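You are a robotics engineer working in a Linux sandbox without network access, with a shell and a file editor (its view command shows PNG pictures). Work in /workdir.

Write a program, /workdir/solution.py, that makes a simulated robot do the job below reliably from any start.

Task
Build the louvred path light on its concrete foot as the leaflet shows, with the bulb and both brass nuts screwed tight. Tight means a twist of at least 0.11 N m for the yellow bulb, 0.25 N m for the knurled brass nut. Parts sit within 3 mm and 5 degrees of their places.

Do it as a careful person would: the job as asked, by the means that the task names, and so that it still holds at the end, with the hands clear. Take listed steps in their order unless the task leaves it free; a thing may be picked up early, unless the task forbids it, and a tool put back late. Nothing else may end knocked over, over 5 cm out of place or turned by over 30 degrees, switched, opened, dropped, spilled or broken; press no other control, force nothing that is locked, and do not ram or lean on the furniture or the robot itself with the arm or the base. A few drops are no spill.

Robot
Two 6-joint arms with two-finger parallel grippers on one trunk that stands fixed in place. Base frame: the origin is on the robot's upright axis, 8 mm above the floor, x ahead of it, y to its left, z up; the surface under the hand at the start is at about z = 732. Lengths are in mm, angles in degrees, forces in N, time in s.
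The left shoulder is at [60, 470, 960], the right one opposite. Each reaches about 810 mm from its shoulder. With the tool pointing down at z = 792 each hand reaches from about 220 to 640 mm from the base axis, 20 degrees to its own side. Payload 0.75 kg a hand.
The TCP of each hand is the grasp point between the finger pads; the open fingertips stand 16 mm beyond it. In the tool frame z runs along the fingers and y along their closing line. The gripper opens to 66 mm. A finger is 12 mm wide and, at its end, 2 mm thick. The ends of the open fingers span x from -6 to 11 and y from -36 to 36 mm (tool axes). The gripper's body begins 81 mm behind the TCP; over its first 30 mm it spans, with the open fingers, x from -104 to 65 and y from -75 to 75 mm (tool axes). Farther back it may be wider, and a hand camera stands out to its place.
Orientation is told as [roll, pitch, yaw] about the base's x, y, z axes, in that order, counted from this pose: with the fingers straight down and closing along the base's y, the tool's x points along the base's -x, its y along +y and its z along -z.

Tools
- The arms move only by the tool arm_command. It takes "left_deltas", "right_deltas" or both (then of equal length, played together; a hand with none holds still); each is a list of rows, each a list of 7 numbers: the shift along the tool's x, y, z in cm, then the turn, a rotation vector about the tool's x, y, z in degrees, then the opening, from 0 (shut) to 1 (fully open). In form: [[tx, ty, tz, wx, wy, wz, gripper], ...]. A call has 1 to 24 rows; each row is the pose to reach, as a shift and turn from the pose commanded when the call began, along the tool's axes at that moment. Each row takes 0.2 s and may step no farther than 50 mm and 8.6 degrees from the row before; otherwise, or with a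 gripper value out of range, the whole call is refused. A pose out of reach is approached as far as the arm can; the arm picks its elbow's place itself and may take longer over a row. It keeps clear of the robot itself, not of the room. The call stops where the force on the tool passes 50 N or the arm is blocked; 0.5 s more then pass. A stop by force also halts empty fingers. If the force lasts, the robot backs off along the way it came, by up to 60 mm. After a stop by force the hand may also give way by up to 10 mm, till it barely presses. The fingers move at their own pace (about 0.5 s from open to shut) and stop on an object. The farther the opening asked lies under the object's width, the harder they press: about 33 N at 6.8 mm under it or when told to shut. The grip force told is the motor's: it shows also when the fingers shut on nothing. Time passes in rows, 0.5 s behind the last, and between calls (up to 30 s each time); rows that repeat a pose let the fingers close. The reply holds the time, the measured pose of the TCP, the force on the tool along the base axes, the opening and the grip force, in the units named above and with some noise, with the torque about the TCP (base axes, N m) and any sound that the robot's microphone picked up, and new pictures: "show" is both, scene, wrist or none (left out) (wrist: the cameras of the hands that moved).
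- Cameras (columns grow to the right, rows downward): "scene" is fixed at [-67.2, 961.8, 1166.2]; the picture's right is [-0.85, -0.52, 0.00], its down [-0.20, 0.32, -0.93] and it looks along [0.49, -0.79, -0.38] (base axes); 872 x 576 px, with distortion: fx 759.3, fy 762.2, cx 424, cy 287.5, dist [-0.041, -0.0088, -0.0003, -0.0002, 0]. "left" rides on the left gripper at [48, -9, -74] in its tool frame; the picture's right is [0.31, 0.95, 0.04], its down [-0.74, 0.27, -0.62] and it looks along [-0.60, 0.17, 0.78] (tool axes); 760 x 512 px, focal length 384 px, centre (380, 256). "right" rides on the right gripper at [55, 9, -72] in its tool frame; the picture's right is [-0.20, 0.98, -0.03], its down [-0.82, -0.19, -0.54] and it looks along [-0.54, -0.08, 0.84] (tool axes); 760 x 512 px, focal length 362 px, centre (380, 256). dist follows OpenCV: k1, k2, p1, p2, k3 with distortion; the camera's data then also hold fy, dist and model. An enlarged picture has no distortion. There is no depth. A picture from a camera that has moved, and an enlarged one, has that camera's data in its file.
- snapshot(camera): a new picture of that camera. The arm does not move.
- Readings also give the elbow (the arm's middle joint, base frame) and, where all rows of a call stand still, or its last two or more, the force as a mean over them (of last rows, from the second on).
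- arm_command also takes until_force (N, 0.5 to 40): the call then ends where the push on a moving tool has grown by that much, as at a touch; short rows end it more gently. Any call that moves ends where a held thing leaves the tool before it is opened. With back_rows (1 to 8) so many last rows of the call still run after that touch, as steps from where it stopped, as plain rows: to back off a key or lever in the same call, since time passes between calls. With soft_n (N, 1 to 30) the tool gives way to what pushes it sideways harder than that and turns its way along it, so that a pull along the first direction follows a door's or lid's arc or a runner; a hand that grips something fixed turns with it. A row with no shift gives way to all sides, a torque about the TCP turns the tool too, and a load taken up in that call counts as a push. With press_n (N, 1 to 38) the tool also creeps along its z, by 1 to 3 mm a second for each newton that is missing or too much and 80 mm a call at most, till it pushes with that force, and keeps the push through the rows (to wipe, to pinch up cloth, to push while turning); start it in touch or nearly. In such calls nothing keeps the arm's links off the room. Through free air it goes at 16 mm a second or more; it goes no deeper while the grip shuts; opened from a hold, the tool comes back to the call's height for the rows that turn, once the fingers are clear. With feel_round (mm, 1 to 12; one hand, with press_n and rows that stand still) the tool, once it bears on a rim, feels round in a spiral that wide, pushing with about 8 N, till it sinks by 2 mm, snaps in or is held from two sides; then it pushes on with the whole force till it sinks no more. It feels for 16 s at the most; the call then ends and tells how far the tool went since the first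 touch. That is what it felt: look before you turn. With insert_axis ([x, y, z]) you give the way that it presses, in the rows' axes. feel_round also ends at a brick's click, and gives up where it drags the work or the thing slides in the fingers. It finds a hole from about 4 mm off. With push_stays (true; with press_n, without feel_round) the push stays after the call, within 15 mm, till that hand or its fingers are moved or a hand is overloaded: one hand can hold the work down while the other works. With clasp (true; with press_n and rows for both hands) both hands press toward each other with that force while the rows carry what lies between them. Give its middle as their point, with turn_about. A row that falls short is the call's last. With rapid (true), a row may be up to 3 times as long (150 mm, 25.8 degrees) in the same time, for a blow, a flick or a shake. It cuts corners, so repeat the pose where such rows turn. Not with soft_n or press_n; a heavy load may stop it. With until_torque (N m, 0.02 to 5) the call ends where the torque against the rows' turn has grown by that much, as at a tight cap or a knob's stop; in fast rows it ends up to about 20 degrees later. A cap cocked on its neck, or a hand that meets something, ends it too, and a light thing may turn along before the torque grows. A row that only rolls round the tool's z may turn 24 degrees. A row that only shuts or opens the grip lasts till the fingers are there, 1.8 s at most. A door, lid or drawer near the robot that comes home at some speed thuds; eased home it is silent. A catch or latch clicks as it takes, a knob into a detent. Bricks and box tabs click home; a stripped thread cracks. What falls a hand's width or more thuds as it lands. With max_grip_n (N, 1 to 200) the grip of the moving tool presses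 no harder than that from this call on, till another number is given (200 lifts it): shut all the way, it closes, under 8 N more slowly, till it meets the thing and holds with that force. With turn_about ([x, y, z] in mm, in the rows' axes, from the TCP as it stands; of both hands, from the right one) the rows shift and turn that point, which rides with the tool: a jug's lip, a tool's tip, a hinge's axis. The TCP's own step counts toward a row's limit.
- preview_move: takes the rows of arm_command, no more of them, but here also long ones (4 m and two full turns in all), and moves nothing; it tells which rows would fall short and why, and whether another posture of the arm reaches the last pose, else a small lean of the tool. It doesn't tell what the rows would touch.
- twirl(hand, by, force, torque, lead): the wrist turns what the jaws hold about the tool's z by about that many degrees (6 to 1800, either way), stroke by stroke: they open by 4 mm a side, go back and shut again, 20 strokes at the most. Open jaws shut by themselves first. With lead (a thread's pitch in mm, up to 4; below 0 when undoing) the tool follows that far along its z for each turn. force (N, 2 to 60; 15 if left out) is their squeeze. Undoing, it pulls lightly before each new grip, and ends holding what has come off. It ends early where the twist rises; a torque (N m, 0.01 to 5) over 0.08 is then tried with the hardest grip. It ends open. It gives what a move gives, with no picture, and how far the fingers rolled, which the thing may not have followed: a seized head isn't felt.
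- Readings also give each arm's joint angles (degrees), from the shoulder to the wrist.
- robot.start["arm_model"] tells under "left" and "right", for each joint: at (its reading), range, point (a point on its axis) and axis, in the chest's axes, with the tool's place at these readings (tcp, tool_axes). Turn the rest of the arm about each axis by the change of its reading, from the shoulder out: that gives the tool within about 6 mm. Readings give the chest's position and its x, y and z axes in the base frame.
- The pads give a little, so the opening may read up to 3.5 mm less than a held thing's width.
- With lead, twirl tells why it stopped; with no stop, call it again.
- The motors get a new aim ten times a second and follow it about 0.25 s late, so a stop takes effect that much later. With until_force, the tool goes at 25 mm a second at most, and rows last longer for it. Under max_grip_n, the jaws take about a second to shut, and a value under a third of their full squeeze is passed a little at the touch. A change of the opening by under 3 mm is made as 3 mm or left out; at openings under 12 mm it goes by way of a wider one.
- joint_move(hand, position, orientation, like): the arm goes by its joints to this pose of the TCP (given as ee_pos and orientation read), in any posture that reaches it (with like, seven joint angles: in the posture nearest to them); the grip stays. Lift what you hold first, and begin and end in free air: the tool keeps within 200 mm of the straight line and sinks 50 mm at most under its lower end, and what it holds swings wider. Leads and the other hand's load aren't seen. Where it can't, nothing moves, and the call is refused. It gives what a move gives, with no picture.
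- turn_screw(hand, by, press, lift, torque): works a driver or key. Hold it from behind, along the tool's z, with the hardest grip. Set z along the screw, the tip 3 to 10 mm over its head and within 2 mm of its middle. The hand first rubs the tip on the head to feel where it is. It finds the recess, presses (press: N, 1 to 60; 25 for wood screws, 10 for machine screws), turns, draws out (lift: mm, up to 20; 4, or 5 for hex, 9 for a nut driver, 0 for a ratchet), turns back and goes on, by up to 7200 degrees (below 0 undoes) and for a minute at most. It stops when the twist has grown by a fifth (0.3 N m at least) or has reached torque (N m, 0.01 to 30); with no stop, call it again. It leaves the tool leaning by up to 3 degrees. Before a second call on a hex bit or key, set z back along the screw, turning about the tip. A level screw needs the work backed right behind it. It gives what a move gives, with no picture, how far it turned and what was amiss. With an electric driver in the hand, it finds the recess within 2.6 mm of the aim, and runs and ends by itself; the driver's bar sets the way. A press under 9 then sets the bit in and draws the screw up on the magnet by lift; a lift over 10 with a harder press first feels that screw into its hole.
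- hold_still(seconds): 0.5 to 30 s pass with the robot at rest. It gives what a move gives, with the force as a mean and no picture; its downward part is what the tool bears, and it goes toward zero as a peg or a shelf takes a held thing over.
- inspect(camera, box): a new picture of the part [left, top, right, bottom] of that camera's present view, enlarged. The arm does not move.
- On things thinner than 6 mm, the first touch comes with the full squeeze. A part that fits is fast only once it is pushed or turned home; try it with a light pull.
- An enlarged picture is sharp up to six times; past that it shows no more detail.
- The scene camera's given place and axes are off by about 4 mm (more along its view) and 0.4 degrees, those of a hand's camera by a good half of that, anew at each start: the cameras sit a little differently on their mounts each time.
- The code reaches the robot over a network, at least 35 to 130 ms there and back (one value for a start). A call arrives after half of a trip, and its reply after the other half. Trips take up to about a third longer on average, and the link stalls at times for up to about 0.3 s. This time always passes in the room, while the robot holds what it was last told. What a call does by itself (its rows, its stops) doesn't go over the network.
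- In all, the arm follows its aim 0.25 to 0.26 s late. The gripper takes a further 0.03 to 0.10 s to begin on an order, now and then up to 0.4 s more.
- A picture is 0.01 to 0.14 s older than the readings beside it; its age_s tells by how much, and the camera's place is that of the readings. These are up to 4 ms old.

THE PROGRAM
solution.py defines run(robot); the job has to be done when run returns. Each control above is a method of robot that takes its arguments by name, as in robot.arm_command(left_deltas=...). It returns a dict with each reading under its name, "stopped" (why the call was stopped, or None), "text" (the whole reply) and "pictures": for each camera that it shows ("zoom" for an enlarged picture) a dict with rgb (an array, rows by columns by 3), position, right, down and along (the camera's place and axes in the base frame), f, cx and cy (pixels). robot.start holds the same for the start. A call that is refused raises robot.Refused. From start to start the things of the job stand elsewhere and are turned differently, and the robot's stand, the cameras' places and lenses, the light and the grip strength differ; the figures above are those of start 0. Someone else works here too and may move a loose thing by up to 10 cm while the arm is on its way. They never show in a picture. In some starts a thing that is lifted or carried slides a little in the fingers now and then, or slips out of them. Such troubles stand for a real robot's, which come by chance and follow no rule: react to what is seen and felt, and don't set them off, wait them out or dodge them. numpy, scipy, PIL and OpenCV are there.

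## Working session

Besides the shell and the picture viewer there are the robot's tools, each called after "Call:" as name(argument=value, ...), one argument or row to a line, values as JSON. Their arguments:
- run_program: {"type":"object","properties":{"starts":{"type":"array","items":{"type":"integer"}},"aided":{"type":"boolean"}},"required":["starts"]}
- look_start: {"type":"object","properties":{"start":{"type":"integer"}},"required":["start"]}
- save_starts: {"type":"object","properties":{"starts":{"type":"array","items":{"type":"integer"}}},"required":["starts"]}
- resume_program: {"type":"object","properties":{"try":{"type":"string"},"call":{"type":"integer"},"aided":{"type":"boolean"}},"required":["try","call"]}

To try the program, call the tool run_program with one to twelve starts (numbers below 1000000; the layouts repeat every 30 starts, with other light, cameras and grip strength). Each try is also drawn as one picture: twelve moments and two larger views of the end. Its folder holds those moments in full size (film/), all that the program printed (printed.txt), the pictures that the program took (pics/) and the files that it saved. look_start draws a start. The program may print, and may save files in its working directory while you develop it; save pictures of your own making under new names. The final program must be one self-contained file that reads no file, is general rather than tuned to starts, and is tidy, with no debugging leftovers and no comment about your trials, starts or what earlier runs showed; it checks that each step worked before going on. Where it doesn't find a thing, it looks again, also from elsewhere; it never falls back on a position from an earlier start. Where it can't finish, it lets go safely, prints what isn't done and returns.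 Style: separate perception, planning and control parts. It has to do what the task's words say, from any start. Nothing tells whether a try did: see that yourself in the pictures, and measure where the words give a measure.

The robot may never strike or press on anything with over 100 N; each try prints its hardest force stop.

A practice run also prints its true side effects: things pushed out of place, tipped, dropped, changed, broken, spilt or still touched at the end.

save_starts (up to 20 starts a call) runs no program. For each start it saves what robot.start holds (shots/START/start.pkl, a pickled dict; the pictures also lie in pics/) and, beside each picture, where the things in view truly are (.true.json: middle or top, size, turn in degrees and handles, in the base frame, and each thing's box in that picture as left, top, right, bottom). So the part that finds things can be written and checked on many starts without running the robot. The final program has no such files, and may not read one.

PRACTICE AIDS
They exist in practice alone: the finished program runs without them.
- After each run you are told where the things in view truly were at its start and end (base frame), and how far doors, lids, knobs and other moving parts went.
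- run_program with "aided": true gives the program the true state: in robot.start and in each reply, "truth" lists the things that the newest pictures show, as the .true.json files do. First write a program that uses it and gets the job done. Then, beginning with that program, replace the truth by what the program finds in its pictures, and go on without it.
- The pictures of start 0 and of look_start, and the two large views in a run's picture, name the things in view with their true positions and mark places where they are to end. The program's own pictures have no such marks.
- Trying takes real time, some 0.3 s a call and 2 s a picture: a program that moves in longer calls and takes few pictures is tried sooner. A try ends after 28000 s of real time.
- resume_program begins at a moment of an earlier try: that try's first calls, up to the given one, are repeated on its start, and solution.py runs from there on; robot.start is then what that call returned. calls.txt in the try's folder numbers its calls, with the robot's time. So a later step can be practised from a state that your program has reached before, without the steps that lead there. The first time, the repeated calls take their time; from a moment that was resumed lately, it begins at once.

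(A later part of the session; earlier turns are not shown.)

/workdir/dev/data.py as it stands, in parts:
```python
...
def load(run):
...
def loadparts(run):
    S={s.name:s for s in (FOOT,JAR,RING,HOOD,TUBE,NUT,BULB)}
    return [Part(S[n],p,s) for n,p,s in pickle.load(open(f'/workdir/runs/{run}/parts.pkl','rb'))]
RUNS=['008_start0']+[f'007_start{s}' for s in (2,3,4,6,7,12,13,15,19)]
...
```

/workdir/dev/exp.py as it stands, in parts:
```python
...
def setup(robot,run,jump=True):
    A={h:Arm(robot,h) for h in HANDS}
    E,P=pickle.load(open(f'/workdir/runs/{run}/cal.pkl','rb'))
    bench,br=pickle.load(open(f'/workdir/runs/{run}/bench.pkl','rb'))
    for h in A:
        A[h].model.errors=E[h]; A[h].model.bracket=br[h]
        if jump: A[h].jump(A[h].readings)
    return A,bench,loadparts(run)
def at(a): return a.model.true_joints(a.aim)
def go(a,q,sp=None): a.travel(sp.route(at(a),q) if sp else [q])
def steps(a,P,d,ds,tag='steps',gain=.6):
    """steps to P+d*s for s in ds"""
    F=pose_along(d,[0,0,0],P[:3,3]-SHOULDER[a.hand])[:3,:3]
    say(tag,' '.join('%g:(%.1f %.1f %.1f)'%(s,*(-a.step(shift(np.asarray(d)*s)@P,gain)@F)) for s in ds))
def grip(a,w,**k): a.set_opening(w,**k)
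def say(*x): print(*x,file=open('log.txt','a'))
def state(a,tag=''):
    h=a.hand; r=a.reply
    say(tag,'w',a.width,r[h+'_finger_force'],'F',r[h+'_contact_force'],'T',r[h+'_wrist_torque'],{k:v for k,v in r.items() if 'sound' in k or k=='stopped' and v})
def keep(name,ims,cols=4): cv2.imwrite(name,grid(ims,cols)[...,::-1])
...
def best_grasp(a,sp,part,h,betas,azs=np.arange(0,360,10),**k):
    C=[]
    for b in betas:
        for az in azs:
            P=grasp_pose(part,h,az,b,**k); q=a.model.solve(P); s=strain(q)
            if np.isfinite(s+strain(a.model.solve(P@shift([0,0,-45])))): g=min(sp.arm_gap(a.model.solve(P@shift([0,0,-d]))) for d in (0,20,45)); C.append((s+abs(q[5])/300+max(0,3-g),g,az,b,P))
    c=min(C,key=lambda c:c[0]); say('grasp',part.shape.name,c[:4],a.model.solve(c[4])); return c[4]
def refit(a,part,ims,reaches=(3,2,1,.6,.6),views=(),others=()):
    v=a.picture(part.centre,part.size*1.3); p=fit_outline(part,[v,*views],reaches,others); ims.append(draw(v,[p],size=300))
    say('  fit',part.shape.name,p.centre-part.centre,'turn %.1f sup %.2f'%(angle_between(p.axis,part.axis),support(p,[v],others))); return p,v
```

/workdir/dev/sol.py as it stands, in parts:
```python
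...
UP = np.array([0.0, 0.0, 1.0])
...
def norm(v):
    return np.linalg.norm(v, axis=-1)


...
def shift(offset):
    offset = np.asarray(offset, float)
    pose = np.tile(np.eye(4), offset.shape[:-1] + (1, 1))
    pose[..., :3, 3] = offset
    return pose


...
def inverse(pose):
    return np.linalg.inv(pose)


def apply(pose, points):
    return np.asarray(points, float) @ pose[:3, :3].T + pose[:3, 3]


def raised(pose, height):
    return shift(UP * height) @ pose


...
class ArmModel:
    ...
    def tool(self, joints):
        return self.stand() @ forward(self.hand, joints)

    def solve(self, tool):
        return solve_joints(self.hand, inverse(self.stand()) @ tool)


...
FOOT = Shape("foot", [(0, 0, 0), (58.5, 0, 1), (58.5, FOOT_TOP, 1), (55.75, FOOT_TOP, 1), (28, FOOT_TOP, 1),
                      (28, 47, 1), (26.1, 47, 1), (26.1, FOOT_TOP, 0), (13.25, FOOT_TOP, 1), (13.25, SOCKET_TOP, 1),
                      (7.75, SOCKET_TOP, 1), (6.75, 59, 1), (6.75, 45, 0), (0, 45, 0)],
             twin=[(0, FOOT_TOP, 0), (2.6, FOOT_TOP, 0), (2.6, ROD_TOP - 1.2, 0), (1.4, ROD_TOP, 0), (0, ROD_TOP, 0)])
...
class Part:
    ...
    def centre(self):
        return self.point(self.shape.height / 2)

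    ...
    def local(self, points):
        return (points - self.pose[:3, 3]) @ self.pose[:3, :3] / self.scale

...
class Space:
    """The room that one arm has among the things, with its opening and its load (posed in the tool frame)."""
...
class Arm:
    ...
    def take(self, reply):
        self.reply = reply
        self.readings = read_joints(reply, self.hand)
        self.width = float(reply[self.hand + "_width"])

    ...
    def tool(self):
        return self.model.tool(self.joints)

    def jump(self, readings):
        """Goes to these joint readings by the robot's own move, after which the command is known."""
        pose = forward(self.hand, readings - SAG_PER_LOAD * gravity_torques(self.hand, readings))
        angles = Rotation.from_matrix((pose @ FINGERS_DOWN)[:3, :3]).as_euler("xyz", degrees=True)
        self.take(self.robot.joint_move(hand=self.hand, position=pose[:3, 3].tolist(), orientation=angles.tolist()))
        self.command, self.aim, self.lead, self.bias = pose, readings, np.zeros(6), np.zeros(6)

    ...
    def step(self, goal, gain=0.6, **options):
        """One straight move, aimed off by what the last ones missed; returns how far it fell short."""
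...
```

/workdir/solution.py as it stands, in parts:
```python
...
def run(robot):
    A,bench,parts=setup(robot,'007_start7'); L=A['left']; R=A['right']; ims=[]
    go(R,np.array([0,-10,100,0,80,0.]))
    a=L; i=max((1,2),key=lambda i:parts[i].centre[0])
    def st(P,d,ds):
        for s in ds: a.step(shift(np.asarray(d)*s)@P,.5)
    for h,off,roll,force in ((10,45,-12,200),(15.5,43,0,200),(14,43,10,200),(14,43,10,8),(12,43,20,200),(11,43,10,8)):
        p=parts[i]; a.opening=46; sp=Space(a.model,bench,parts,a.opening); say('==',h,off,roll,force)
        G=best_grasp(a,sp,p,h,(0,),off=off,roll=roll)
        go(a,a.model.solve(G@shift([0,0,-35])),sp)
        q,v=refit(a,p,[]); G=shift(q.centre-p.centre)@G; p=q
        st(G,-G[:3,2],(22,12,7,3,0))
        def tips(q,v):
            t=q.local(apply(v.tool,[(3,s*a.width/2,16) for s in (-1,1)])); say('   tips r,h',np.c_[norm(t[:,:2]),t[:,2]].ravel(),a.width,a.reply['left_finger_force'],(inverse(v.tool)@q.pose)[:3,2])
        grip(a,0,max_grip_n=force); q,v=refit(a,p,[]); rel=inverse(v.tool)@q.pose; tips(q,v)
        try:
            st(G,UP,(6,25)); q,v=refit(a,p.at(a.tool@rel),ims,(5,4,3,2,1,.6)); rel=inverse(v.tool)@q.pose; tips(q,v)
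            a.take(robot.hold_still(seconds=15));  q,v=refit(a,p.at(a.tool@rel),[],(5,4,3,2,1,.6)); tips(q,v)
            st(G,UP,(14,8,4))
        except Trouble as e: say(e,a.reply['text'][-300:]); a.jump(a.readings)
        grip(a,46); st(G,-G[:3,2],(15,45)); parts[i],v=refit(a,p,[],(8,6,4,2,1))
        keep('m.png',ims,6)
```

Call:
run_program(
  starts=[7],
  aided=true,
)

```text
start 7: the program crashed; ended at 21 s after 19 calls; force stops 0; side effects: none; picture: runs/017_start7/film.png
truly, at the start (base frame, mm): concrete lamp foot middle [541.0, 142.0, 815.0], turned -85.0 degrees; tinted lamp jar middle [399.0, 71.0, 789.0], turned -133.0 degrees; white spacer tube middle [462.0, -56.0, 758.0], turned -174.0 degrees; white spacer tube middle [390.0, 258.0, 758.0], turned -56.0 degrees; green louvre ring middle [359.0, 410.0, 752.0], turned -47.0 degrees; white spacer tube middle [349.0, 177.0, 739.0], turned -74.0 degrees; white spacer tube middle [633.0, 122.0, 758.0], turned -29.0 degrees; green louvre ring middle [571.0, 437.0, 752.0], turned -133.0 degrees; white spacer tube middle [470.0, -125.0, 758.0], turned 1.0 degrees; white spacer tube middle [414.0, -91.0, 758.0], turned 147.0 degrees; black lamp hood middle [643.0, -101.0, 767.0], turned 52.0 degrees; yellow bulb middle [390.0, 137.0, 758.0], turned 13.0 degrees; knurled brass nut middle [385.0, -43.0, 744.0], turned -50.0 degrees; knurled brass nut middle [530.0, -117.0, 751.0], turned 34.0 degrees; path light board middle [522.0, 149.0, 744.0], turned -81.0 degrees
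truly, at the end (base frame, mm): concrete lamp foot middle [541.0, 142.0, 815.0], turned -85.0 degrees; tinted lamp jar middle [399.0, 71.0, 789.0], turned -133.0 degrees; white spacer tube middle [462.0, -56.0, 758.0], turned -174.0 degrees; white spacer tube middle [390.0, 258.0, 758.0], turned -56.0 degrees; green louvre ring middle [359.0, 410.0, 752.0], turned -47.0 degrees; white spacer tube middle [349.0, 177.0, 739.0], turned -74.0 degrees; white spacer tube middle [633.0, 122.0, 758.0], turned -29.0 degrees; green louvre ring middle [576.0, 431.0, 752.0], turned -129.0 degrees; white spacer tube middle [470.0, -125.0, 758.0], turned 1.0 degrees; white spacer tube middle [414.0, -91.0, 758.0], turned 147.0 degrees; black lamp hood middle [643.0, -101.0, 767.0], turned 52.0 degrees; yellow bulb middle [390.0, 137.0, 758.0], turned 13.0 degrees; knurled brass nut middle [385.0, -43.0, 744.0], turned -50.0 degrees; knurled brass nut middle [530.0, -117.0, 751.0], turned 34.0 degrees; amber bulb middle [683.0, 685.0, 764.0], turned -117.0 degrees; black lamp holder middle [609.0, 722.0, 761.0], turned -117.0 degrees
Traceback (most recent call last):
  File "solution.py", line 25, in run
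    keep('m.png',ims,6)
    ~~~~^^^^^^^^^^^^^^^
  File "/workdir/dev/exp.py", line 27, in keep
    def keep(name,ims,cols=4): cv2.imwrite(name,grid(ims,cols)[...,::-1])
                                                ~~~~^^^^^^^^^^
  File "/workdir/dev/data.py", line 27, in grid
    return np.vstack([np.hstack(ims[i:i+cols]) for i in range(0,len(ims),cols)])
           ~~~~~~~~~^^^^^^^^^^^^^^^^^^^^^^^^^^^^^^^^^^^^^^^^^^^^^^^^^^^^^^^^^^^^
ValueError: need at least one array to concatenate
```

```bash
cd /workdir && dev/lg | grep -v "^grasp"
```

```text
== 10 45 -12 200
 fit ring [0.45 -0.4 0.1] turn 0.3 sup 0.83
 fit ring [5.61 1.66 2.98] turn 3.4 sup 0.54
 tips r,h [27.48 11.15 59.42 6.16] 33.7 33.0 [-0.02 -0.15 -0.99]
stopped in row 2 (left hand): the held thing left the tool; the commanded pose is now the measured one ight_elbow: [67.1, -469.9, 1265.9]
left joints allow a turn about the tool's z of: [170.0, -170.0]
chest position: [0.1, -0.1, 960.1]
chest axes: [[1.0, 0.0, 0.0], [0.0, 1.0, 0.0], [0.0, 0.0, 1.0]]
stopped in row 2 (left hand): the held thing left the tool; the commanded pose is now the measured one
 fit ring [5.35 -5.02 -0.48] turn 0.0 sup 0.84
```

```bash
cd /workdir; sed -i 's/def keep(name,ims,cols=4): cv2/def keep(name,ims,cols=4): ims and cv2/' dev/exp.py; sed -i 's/in ((10,45,-12,200),(15.5,43,0,200),(14,43,10,200),(14,43,10,8),(12,43,20,200),(11,43,10,8)):/in ((15.5,43,0,8),(14,43,10,200),(14,43,10,8),(12,43,20,200),(12,43,20,8),(11,43,28,200),(14,43,10,4)):/; s/say(e,a.reply\[.text.\]\[-300:\])/say(str(e)[:60])/' solution.py
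```

```text
(no output)
```

Call:
run_program(
  starts=[7],
  aided=true,
)

```text
start 7: the program ran to its end; ended at 200 s after 138 calls; force stops 0; side effects: none; picture: runs/018_start7/film.png
truly, at the start (base frame, mm): concrete lamp foot middle [541.0, 142.0, 815.0], turned -85.0 degrees; tinted lamp jar middle [399.0, 71.0, 789.0], turned -133.0 degrees; white spacer tube middle [462.0, -56.0, 758.0], turned -174.0 degrees; white spacer tube middle [390.0, 258.0, 758.0], turned -56.0 degrees; green louvre ring middle [359.0, 410.0, 752.0], turned -47.0 degrees; white spacer tube middle [349.0, 177.0, 739.0], turned -74.0 degrees; white spacer tube middle [633.0, 122.0, 758.0], turned -29.0 degrees; green louvre ring middle [571.0, 437.0, 752.0], turned -133.0 degrees; white spacer tube middle [470.0, -125.0, 758.0], turned 1.0 degrees; white spacer tube middle [414.0, -91.0, 758.0], turned 147.0 degrees; black lamp hood middle [643.0, -101.0, 767.0], turned 52.0 degrees; yellow bulb middle [390.0, 137.0, 758.0], turned 13.0 degrees; knurled brass nut middle [385.0, -43.0, 744.0], turned -50.0 degrees; knurled brass nut middle [530.0, -117.0, 751.0], turned 34.0 degrees; path light board middle [522.0, 149.0, 744.0], turned -81.0 degrees
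truly, at the end (base frame, mm): concrete lamp foot middle [541.0, 142.0, 815.0], turned -85.0 degrees; tinted lamp jar middle [399.0, 71.0, 789.0], turned -133.0 degrees; white spacer tube middle [462.0, -56.0, 758.0], turned -174.0 degrees; white spacer tube middle [390.0, 258.0, 758.0], turned -56.0 degrees; green louvre ring middle [359.0, 410.0, 752.0], turned -47.0 degrees; white spacer tube middle [349.0, 177.0, 739.0], turned -74.0 degrees; white spacer tube middle [633.0, 122.0, 758.0], turned -29.0 degrees; green louvre ring middle [582.0, 471.0, 751.0], turned -137.0 degrees; white spacer tube middle [470.0, -125.0, 758.0], turned 1.0 degrees; white spacer tube middle [414.0, -91.0, 758.0], turned 147.0 degrees; black lamp hood middle [643.0, -101.0, 767.0], turned 52.0 degrees; yellow bulb middle [390.0, 137.0, 758.0], turned 13.0 degrees; knurled brass nut middle [385.0, -43.0, 744.0], turned -50.0 degrees; knurled brass nut middle [530.0, -117.0, 751.0], turned 34.0 degrees; amber bulb middle [683.0, 685.0, 764.0], turned -117.0 degrees; black lamp holder middle [609.0, 722.0, 761.0], turned -117.0 degrees
```

```bash
cd /workdir && dev/lg | grep -v "^grasp\|fit ring"
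```

```text
== 15.5 43 0 8
 tips r,h [28.14 10.92 58.18 10.97] 31.3 8.1 [-0. 0. -1.]
stopped in row 1 (left hand): the held thing left the tool; 
== 14 43 10 200
 tips r,h [29.69 8.07 55.94 13.37] 27.9 33.0 [0. 0.2 -0.98]
stopped in row 1 (left hand): the held thing left the tool; 
== 14 43 10 8
 tips r,h [42.84 3.8 42.84 3.8] 0.0 22.6 [-0.16 0.08 -0.98]
 tips r,h [40.32 23.04 40.32 23.04] 0.0 23.0 [-0.13 0.28 -0.95]
 tips r,h [39.05 23.99 39.05 23.99] 0.0 23.0 [-0.01 0.34 -0.94]
== 12 43 20 200
 tips r,h [44.37 13.55 44.37 13.55] 0.0 25.6 [-0.04 0.43 -0.9]
 tips r,h [38.29 29.14 38.29 29.14] 0.0 25.3 [0.13 0.55 -0.82]
 tips r,h [38.19 28.93 38.19 28.93] 0.0 26.3 [0.15 0.54 -0.83]
== 12 43 20 8
 tips r,h [43.79 0.28 43.79 0.28] 0.0 16.6 [0.04 0.22 -0.97]
 tips r,h [41.07 15.09 41.07 15.09] 0.0 16.8 [0.04 0.48 -0.88]
 tips r,h [35.94 19.45 35.94 19.45] 0.0 16.8 [0.18 0.51 -0.84]
== 11 43 28 200
 tips r,h [45.99 9.42 45.99 9.42] 0.0 22.4 [0.09 0.51 -0.86]
 tips r,h [40.3 23.31 40.3 23.31] 0.0 23.1 [0.17 0.68 -0.71]
 tips r,h [38.76 25.04 38.76 25.04] 0.0 22.9 [0.2 0.67 -0.72]
== 14 43 10 4
 tips r,h [42.66 19.74 42.66 19.74] 0.0 0.0 [-0.09 0.41 -0.91]
 tips r,h [36.79 30.63 36.79 30.63] 0.0 0.1 [0.03 0.51 -0.86]
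 tips r,h [34.54 34.59 34.54 34.59] 0.0 0.0 [0.05 0.47 -0.88]
```

```bash
cd /workdir && cat > dev/pics.py <<'E'
import sys,glob,cv2,numpy as np
d=sorted(glob.glob('/workdir/runs/'+sys.argv[1]+'*'))[-1]; F=sorted(glob.glob(d+'/pics/*.png')); cols=int(sys.argv[2]); sc=float(sys.argv[3]); ims=[]
for i in eval(sys.argv[4]):
    im=cv2.resize(cv2.imread(F[i]),(int(760*sc),int(512*sc)),interpolation=cv2.INTER_AREA); im=(255*(im/255.)**.8).astype(np.uint8); cv2.putText(im,f'{i} '+F[i].split('/')[-1][:-4],(3,12),0,.4,(0,255,255)); ims.append(im)
while len(ims)%cols: ims.append(ims[0]*0)
cv2.imwrite('/workdir/dev/m.png',np.vstack([np.hstack(ims[i:i+cols]) for i in range(0,len(ims),cols)])); print(len(F),'pictures')
E
python3 dev/pics.py 018 4 .5 "range(12)"
```

```text
34 pictures
```

View /workdir/dev/m.png

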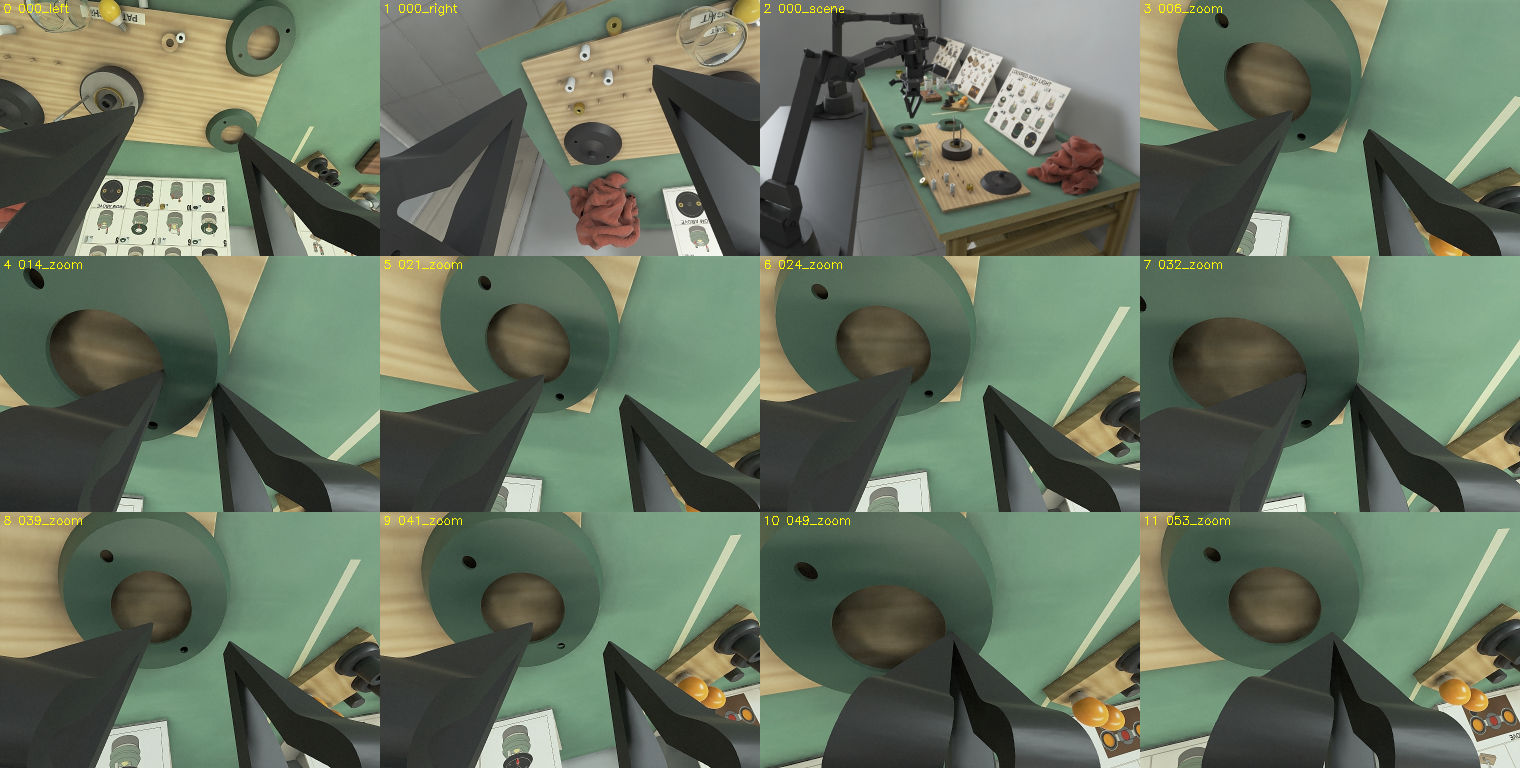

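```bash
cd /workdir; python3 - <<'E'
import json,glob,numpy as np
for s in range(20):
    T={}
    for f in glob.glob(f'shots/{s}/pics/*.true.json'):
        for t in json.load(open(f))['things']:
            if 'size' in t: T[(t['name'],tuple(t.get('centre',t.get('middle'))))]=t
    b=[(k[1],t) for k,t in T.items() if k[0]=='path light board'][0]; a=np.radians(b[1]['yaw']); R=np.array([[np.cos(a),np.sin(a)],[-np.sin(a),np.cos(a)]]); h=np.array(b[1]['size'][:2])/2
    print(s,[((h-abs(R@(np.array(k[1])-b[0])[:2])).round().astype(int).tolist(),t['tilt']) for k,t in T.items() if 'louvre ring' in k[0]],end=' | ')
E
cat > solution.py <<'E'
import sys; sys.path.insert(0,'/workdir/dev')
from exp import *
import exp
def run(robot):
    A,bench,parts=setup(robot,'007_start7'); L=A['left']; R=A['right']; ims=[]
    go(R,np.array([0,-10,100,0,80,0.]))
    a=L; far=max((1,2),key=lambda i:parts[i].centre[0])
    def st(P,d,ds):
        for s in ds: a.step(shift(np.asarray(d)*s)@P,.5)
    for i,h,off,roll,op,cl,force in ((3-far,8.4,46.5,-22,52,0,200),(far,12,0,0,36,66,200),(far,12,0,0,36,66,6),(far,2.5,46.5,0,48,0,200),(far,4,46.5,-8,48,0,8)):
        p=parts[i]; a.opening=op; sp=Space(a.model,bench,parts,a.opening); say('==',h,off,roll,force)
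        G=best_grasp(a,sp,p,h,(0,10,-10) if i!=far else (0,),off=off,roll=roll)
        go(a,a.model.solve(G@shift([0,0,-35])),sp)
        q,v=refit(a,p,[]); G=shift(q.centre-p.centre)@G; p=q
        st(G,-G[:3,2],(22,12,7,3,0))
        def tips(q,v):
            t=q.local(apply(v.tool,[(3,s*a.width/2,16) for s in (-1,1)])); say('   tips r,h',np.c_[norm(t[:,:2]),t[:,2]].ravel(),a.width,a.reply['left_finger_force'],(inverse(v.tool)@q.pose)[:3,2])
        try:
            grip(a,cl,max_grip_n=force); q,v=refit(a,p,[]); rel=inverse(v.tool)@q.pose; tips(q,v)
            st(G,UP,(6,25)); q,v=refit(a,p.at(a.tool@rel),ims,(5,4,3,2,1,.6)); rel=inverse(v.tool)@q.pose; tips(q,v)
            a.take(robot.hold_still(seconds=10));  q,v=refit(a,p.at(a.tool@rel),[],(5,4,3,2,1,.6)); tips(q,v)
            st(G,UP,(14,8,4))
        except Trouble as e: say(str(e)[:60]); a.jump(a.readings)
        grip(a,op); st(G,-G[:3,2],(15,45)); parts[i],v=refit(a,p,[],(8,6,4,2,1))
        keep('m.png',ims,5)
E
```

```text
0 [([90, 20], 0), ([-17, 51], 7)] | 1 [([71, 33], 0), ([67, 67], 0)] | 2 [([57, 43], 0), ([68, 37], 0)] | 3 [([-6, 19], 6), ([7, 0], 6)] | 4 [([23, 60], 0), ([82, -1], 10)] | 5 [([61, 37], 0), ([37, 17], 8)] | 6 [([83, 84], 0), ([79, -14], 8)] | 7 [([60, 32], 0), ([66, 59], 0)] | 8 [([98, 58], 0), ([52, -18], 7)] | 9 [([106, 23], 0), ([138, 9], 0)] | 10 [([-13, 22], 6), ([91, 2], 0)] | 11 [([69, 31], 0), ([76, 40], 0)] | 12 [([39, 45], 2), ([126, 27], 0)] | 13 [([116, 86], 0), ([73, 4], 0)] | 14 [([89, 44], 0), ([59, 26], 0)] | Traceback (most recent call last):
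  File "<stdin>", line 7, in <module>
IndexError: list index out of range
```

Call:
run_program(
  starts=[7],
  aided=true,
)

```text
start 7: the program ran to its end; ended at 155 s after 109 calls; force stops 1, the hardest at 55 N; side effects: none; picture: runs/019_start7/film.png
truly, at the start (base frame, mm): concrete lamp foot middle [541.0, 142.0, 815.0], turned -85.0 degrees; tinted lamp jar middle [399.0, 71.0, 789.0], turned -133.0 degrees; white spacer tube middle [462.0, -56.0, 758.0], turned -174.0 degrees; white spacer tube middle [390.0, 258.0, 758.0], turned -56.0 degrees; green louvre ring middle [359.0, 410.0, 752.0], turned -47.0 degrees; white spacer tube middle [349.0, 177.0, 739.0], turned -74.0 degrees; white spacer tube middle [633.0, 122.0, 758.0], turned -29.0 degrees; green louvre ring middle [571.0, 437.0, 752.0], turned -133.0 degrees; white spacer tube middle [470.0, -125.0, 758.0], turned 1.0 degrees; white spacer tube middle [414.0, -91.0, 758.0], turned 147.0 degrees; black lamp hood middle [643.0, -101.0, 767.0], turned 52.0 degrees; yellow bulb middle [390.0, 137.0, 758.0], turned 13.0 degrees; knurled brass nut middle [385.0, -43.0, 744.0], turned -50.0 degrees; knurled brass nut middle [530.0, -117.0, 751.0], turned 34.0 degrees; path light board middle [522.0, 149.0, 744.0], turned -81.0 degrees
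truly, at the end (base frame, mm): concrete lamp foot middle [541.0, 141.0, 815.0], turned -85.0 degrees; tinted lamp jar middle [399.0, 71.0, 789.0], turned -133.0 degrees; white spacer tube middle [462.0, -56.0, 758.0], turned -174.0 degrees; white spacer tube middle [390.0, 258.0, 758.0], turned -56.0 degrees; green louvre ring middle [359.0, 410.0, 752.0], turned -47.0 degrees; white spacer tube middle [349.0, 177.0, 739.0], turned -74.0 degrees; white spacer tube middle [633.0, 122.0, 758.0], turned -29.0 degrees; green louvre ring middle [578.0, 435.0, 752.0], turned -126.0 degrees; white spacer tube middle [470.0, -125.0, 758.0], turned 1.0 degrees; white spacer tube middle [414.0, -92.0, 758.0], turned 147.0 degrees; black lamp hood middle [643.0, -101.0, 767.0], turned 52.0 degrees; yellow bulb middle [390.0, 137.0, 758.0], turned 13.0 degrees; knurled brass nut middle [385.0, -43.0, 744.0], turned -50.0 degrees; knurled brass nut middle [530.0, -118.0, 751.0], turned 34.0 degrees; amber bulb middle [683.0, 685.0, 764.0], turned -117.0 degrees; black lamp holder middle [609.0, 722.0, 761.0], turned -117.0 degrees
```

```bash
cd /workdir && dev/lg | grep -v "fit ring"
```

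```text
== 8.4 46.5 -22 200
grasp ring ((0.29602823317158755), (4.09316371350269), (30), 10) [-7.09 30.46 112.94 18.45 56.61 -39.61]
 tips r,h [26.3 10.77 62.04 -3.51] 40.1 33.2 [0.16 -0.37 -0.91]
 tips r,h [26.4 10.7 61.88 -3.48] 39.8 33.2 [0.16 -0.37 -0.91]
 tips r,h [26.4 10.69 61.88 -3.49] 39.8 33.5 [0.16 -0.37 -0.91]
== 12 0 0 200
grasp ring ((0.3386544641010137), (3.0645780389240347), (310), 0) [4.13 46.93 73.21 -0.03 59.63 0.68]
 tips r,h [22.84 8.42 22.17 8.47] 46.9 0.0 [-0. 0. -1.]
 tips r,h [22.82 8.45 22.19 8.53] 46.9 0.0 [-0. 0. -1.]
 tips r,h [22.97 8.55 22.43 8.74] 47.3 0.1 [0. 0. -1.]
== 12 0 0 6
grasp ring ((0.3467628654523864), (3.0645780384071433), (310), 0) [4.11 47.35 72.41 0.16 60.24 0.39]
 tips r,h [23.28 9.03 22.41 8.94] 47.6 0.0 [-0. -0. -1.]
 tips r,h [23.24 9.02 22.44 8.97] 47.6 0.1 [-0. -0. -1.]
 tips r,h [23.19 9.14 22.5 9.19] 47.6 0.1 [0. 0. -1.]
== 2.5 46.5 0 200
grasp ring ((4.868174262402909), (-1.471431352298282), (350), 0) [-0.41 43.68 82.07 0.13 54.32 35.87]
 tips r,h [30.23 0.1 60.82 2.44] 32.0 32.4 [0.04 0.08 -1.]
 tips r,h [42.68 0.59 55.37 1.97] 13.3 33.0 [0.01 0.11 -0.99]
 tips r,h [43.59 7.59 55.74 11.4] 13.3 33.3 [-0.07 0.3 -0.95]
stopped in row 2 (left hand): the force on the tool passed i
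== 4 46.5 -8 8
grasp ring ((0.4865704727483235), (3.012707392196523), (310), 0) [-3.97 51. 67.35 8.66 63.26 -14.12]
 tips r,h [29.65 3.16 65.38 -1.91] 37.7 7.1 [0.07 -0.14 -0.99]
 tips r,h [26.51 1.3 62.21 -4.47] 37.7 6.8 [-0.01 -0.16 -0.99]
 tips r,h [26.66 1.24 62.07 -4.47] 37.4 6.7 [-0.01 -0.16 -0.99]
```

```bash
cd /workdir; cat >> dev/exp.py <<'E'
def st(a,P,d,ds,gain=.5):
    for s in ds: m=a.step(shift(np.asarray(d)*s)@P,gain)
    return m
def truth(a,name):
    r=a.robot.snapshot(camera='scene'); return [(t['centre'],t['yaw'],t.get('tilt'),t.get('foot_top_z')) for t in r['truth'] if name in t['name'] and 'size' in t]
E
cat > solution.py <<'E'
import sys; sys.path.insert(0,'/workdir/dev')
from exp import *
def run(robot):
    A,bench,parts=setup(robot,'007_start7'); L=A['left']; R=A['right']; ims=[]
    go(R,np.array([0,-10,100,0,80,0.]))
    a=L; i=[p.shape for p in parts].index(FOOT); p=parts[i]; a.opening=38; sp=Space(a.model,bench,parts,a.opening)
    G=best_grasp(a,sp,p,53,(0,-10,-20,-30,10,20,30))
    go(a,a.model.solve(raised(G,60)),sp)
    q,v=refit(a,p,ims); G=shift(q.centre-p.centre)@G; p=q
    st(a,G,UP,(40,22,12,7,3,0)); grip(a,0); state(a)
    for h in (4,8,12,16,20,24):
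        m=a.step(raised(G,h),.5); state(a,f'{h} {m}')
    say(truth(a,'foot')); q,v=refit(a,p.at(a.tool@inverse(G)@p.pose),ims)
    for h in (22,18,14,10):
        m=a.step(raised(G,h),.5); state(a,f'{h} {m}')
    G=shift([-25,110,0])@G
    for h in (10,5,2,0,-2,-4):
        m=a.step(raised(G,h),.5); state(a,f'{h} {m}')
    a.bias*=0; a.step(G,0); state(a,'rest'); grip(a,38); steps(a,G,UP,(5,15,40,70)); parts[i],v=refit(a,p.at(shift([-25,110,0])@p.pose),ims,(8,6,4,3,2,1,1))
    keep('m.png',ims,3); pickle.dump([(p.shape.name,p.pose,p.scale) for p in parts],open('parts.pkl','wb'))
    for p in parts: say(p.shape.name,p.centre,p.axis)
E
```

```text
(no output)
```

Call:
run_program(
  starts=[7],
  aided=true,
)

```text
start 7: the program crashed; ended at 26 s after 22 calls; force stops 0; side effects: pl foot is still touched; picture: runs/020_start7/film.png
truly, at the start (base frame, mm): concrete lamp foot middle [541.0, 142.0, 815.0], turned -85.0 degrees; tinted lamp jar middle [399.0, 71.0, 789.0], turned -133.0 degrees; white spacer tube middle [462.0, -56.0, 758.0], turned -174.0 degrees; white spacer tube middle [390.0, 258.0, 758.0], turned -56.0 degrees; green louvre ring middle [359.0, 410.0, 752.0], turned -47.0 degrees; white spacer tube middle [349.0, 177.0, 739.0], turned -74.0 degrees; white spacer tube middle [633.0, 122.0, 758.0], turned -29.0 degrees; green louvre ring middle [571.0, 437.0, 752.0], turned -133.0 degrees; white spacer tube middle [470.0, -125.0, 758.0], turned 1.0 degrees; white spacer tube middle [414.0, -91.0, 758.0], turned 147.0 degrees; black lamp hood middle [643.0, -101.0, 767.0], turned 52.0 degrees; yellow bulb middle [390.0, 137.0, 758.0], turned 13.0 degrees; knurled brass nut middle [385.0, -43.0, 744.0], turned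 -50.0 degrees; knurled brass nut middle [530.0, -117.0, 751.0], turned 34.0 degrees; path light board middle [522.0, 149.0, 744.0], turned -81.0 degrees
truly, at the end (base frame, mm): concrete lamp foot middle [538.0, 144.0, 817.0], turned -85.0 degrees; tinted lamp jar middle [399.0, 71.0, 789.0], turned -133.0 degrees; white spacer tube middle [462.0, -56.0, 758.0], turned -174.0 degrees; white spacer tube middle [390.0, 258.0, 758.0], turned -56.0 degrees; green louvre ring middle [359.0, 410.0, 752.0], turned -47.0 degrees; white spacer tube middle [349.0, 177.0, 739.0], turned -74.0 degrees; white spacer tube middle [633.0, 122.0, 758.0], turned -29.0 degrees; green louvre ring middle [571.0, 437.0, 752.0], turned -133.0 degrees; white spacer tube middle [470.0, -125.0, 758.0], turned 1.0 degrees; white spacer tube middle [414.0, -91.0, 758.0], turned 147.0 degrees; black lamp hood middle [643.0, -101.0, 767.0], turned 52.0 degrees; yellow bulb middle [390.0, 137.0, 758.0], turned 13.0 degrees; knurled brass nut middle [385.0, -43.0, 744.0], turned -50.0 degrees; knurled brass nut middle [530.0, -117.0, 751.0], turned 34.0 degrees; path light board middle [522.0, 149.0, 744.0], turned -81.0 degrees; path light leaflet middle [898.0, 312.0, 864.0], turned -78.0 degrees
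Traceback (most recent call last):
  File "solution.py", line 15, in run
    m=a.step(raised(G,h),.5); state(a,f'{h} {m}')
  File "/workdir/dev/sol.py", line 1098, in step
    self.follow(straight_path(self.model, start, aimed, 8.0, 4.0), **options)
    ~~~~~~~~~~~^^^^^^^^^^^^^^^^^^^^^^^^^^^^^^^^^^^^^^^^^^^^^^^^^^^^^^^^^^^^^^
  File "/workdir/dev/sol.py", line 1084, in follow
    raise Trouble(self.reply["stopped"] or "out of reach")
sol.Trouble: stopped in row 1 (left hand): the arm was blocked; the commanded pose is now the measured one
```

```bash
cd /workdir && dev/lg
```

```text
grasp foot ((0.7502979668508509), (3.3692416907259144), (270), 30) [42.27 43.06 78.12 -33.03 42.02 -111.73]
 fit foot [-0.07 -0.5 -0.2] turn 0.2 sup 0.78
 w 27.2 32.4 F [-2.0, 0.6, 5.9] T [0.41, 0.06, 0.15] 
4 [0.24 0.29 3.09] w 27.2 33.3 F [11.9, -10.4, -9.3] T [-0.11, -0.14, -0.11] 
8 [2.08 -0.93 7.3] w 27.2 32.4 F [6.5, -7.4, -12.2] T [-0.31, -0.16, -0.13] 
12 [3.97 -2. 10.82] w 27.2 32.5 F [1.7, -2.2, -15.6] T [-0.23, -0.01, -0.09] 
16 [4.1 -3.67 13.45] w 27.2 32.9 F [1.5, -2.7, -18.7] T [-0.14, -0.09, -0.11] 
20 [2.32 -2.5 14.33] w 27.2 33.4 F [4.0, -3.5, -19.9] T [-0.18, -0.02, -0.08] 
24 [2. -2.62 16.14] w 27.2 33.5 F [13.3, -12.5, -21.7] T [0.03, 0.18, 0.05] 
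[([539.0, 144.0, 822.0], -85.0, 2, [749.0, 896.0])]
 fit foot [-0.15 -0.16 -1.1] turn 1.5 sup 0.80
22 [1.64 -1.44 12.53] w 27.2 32.9 F [8.7, -6.6, -24.5] T [-0.1, -0.08, -0.09] 
```

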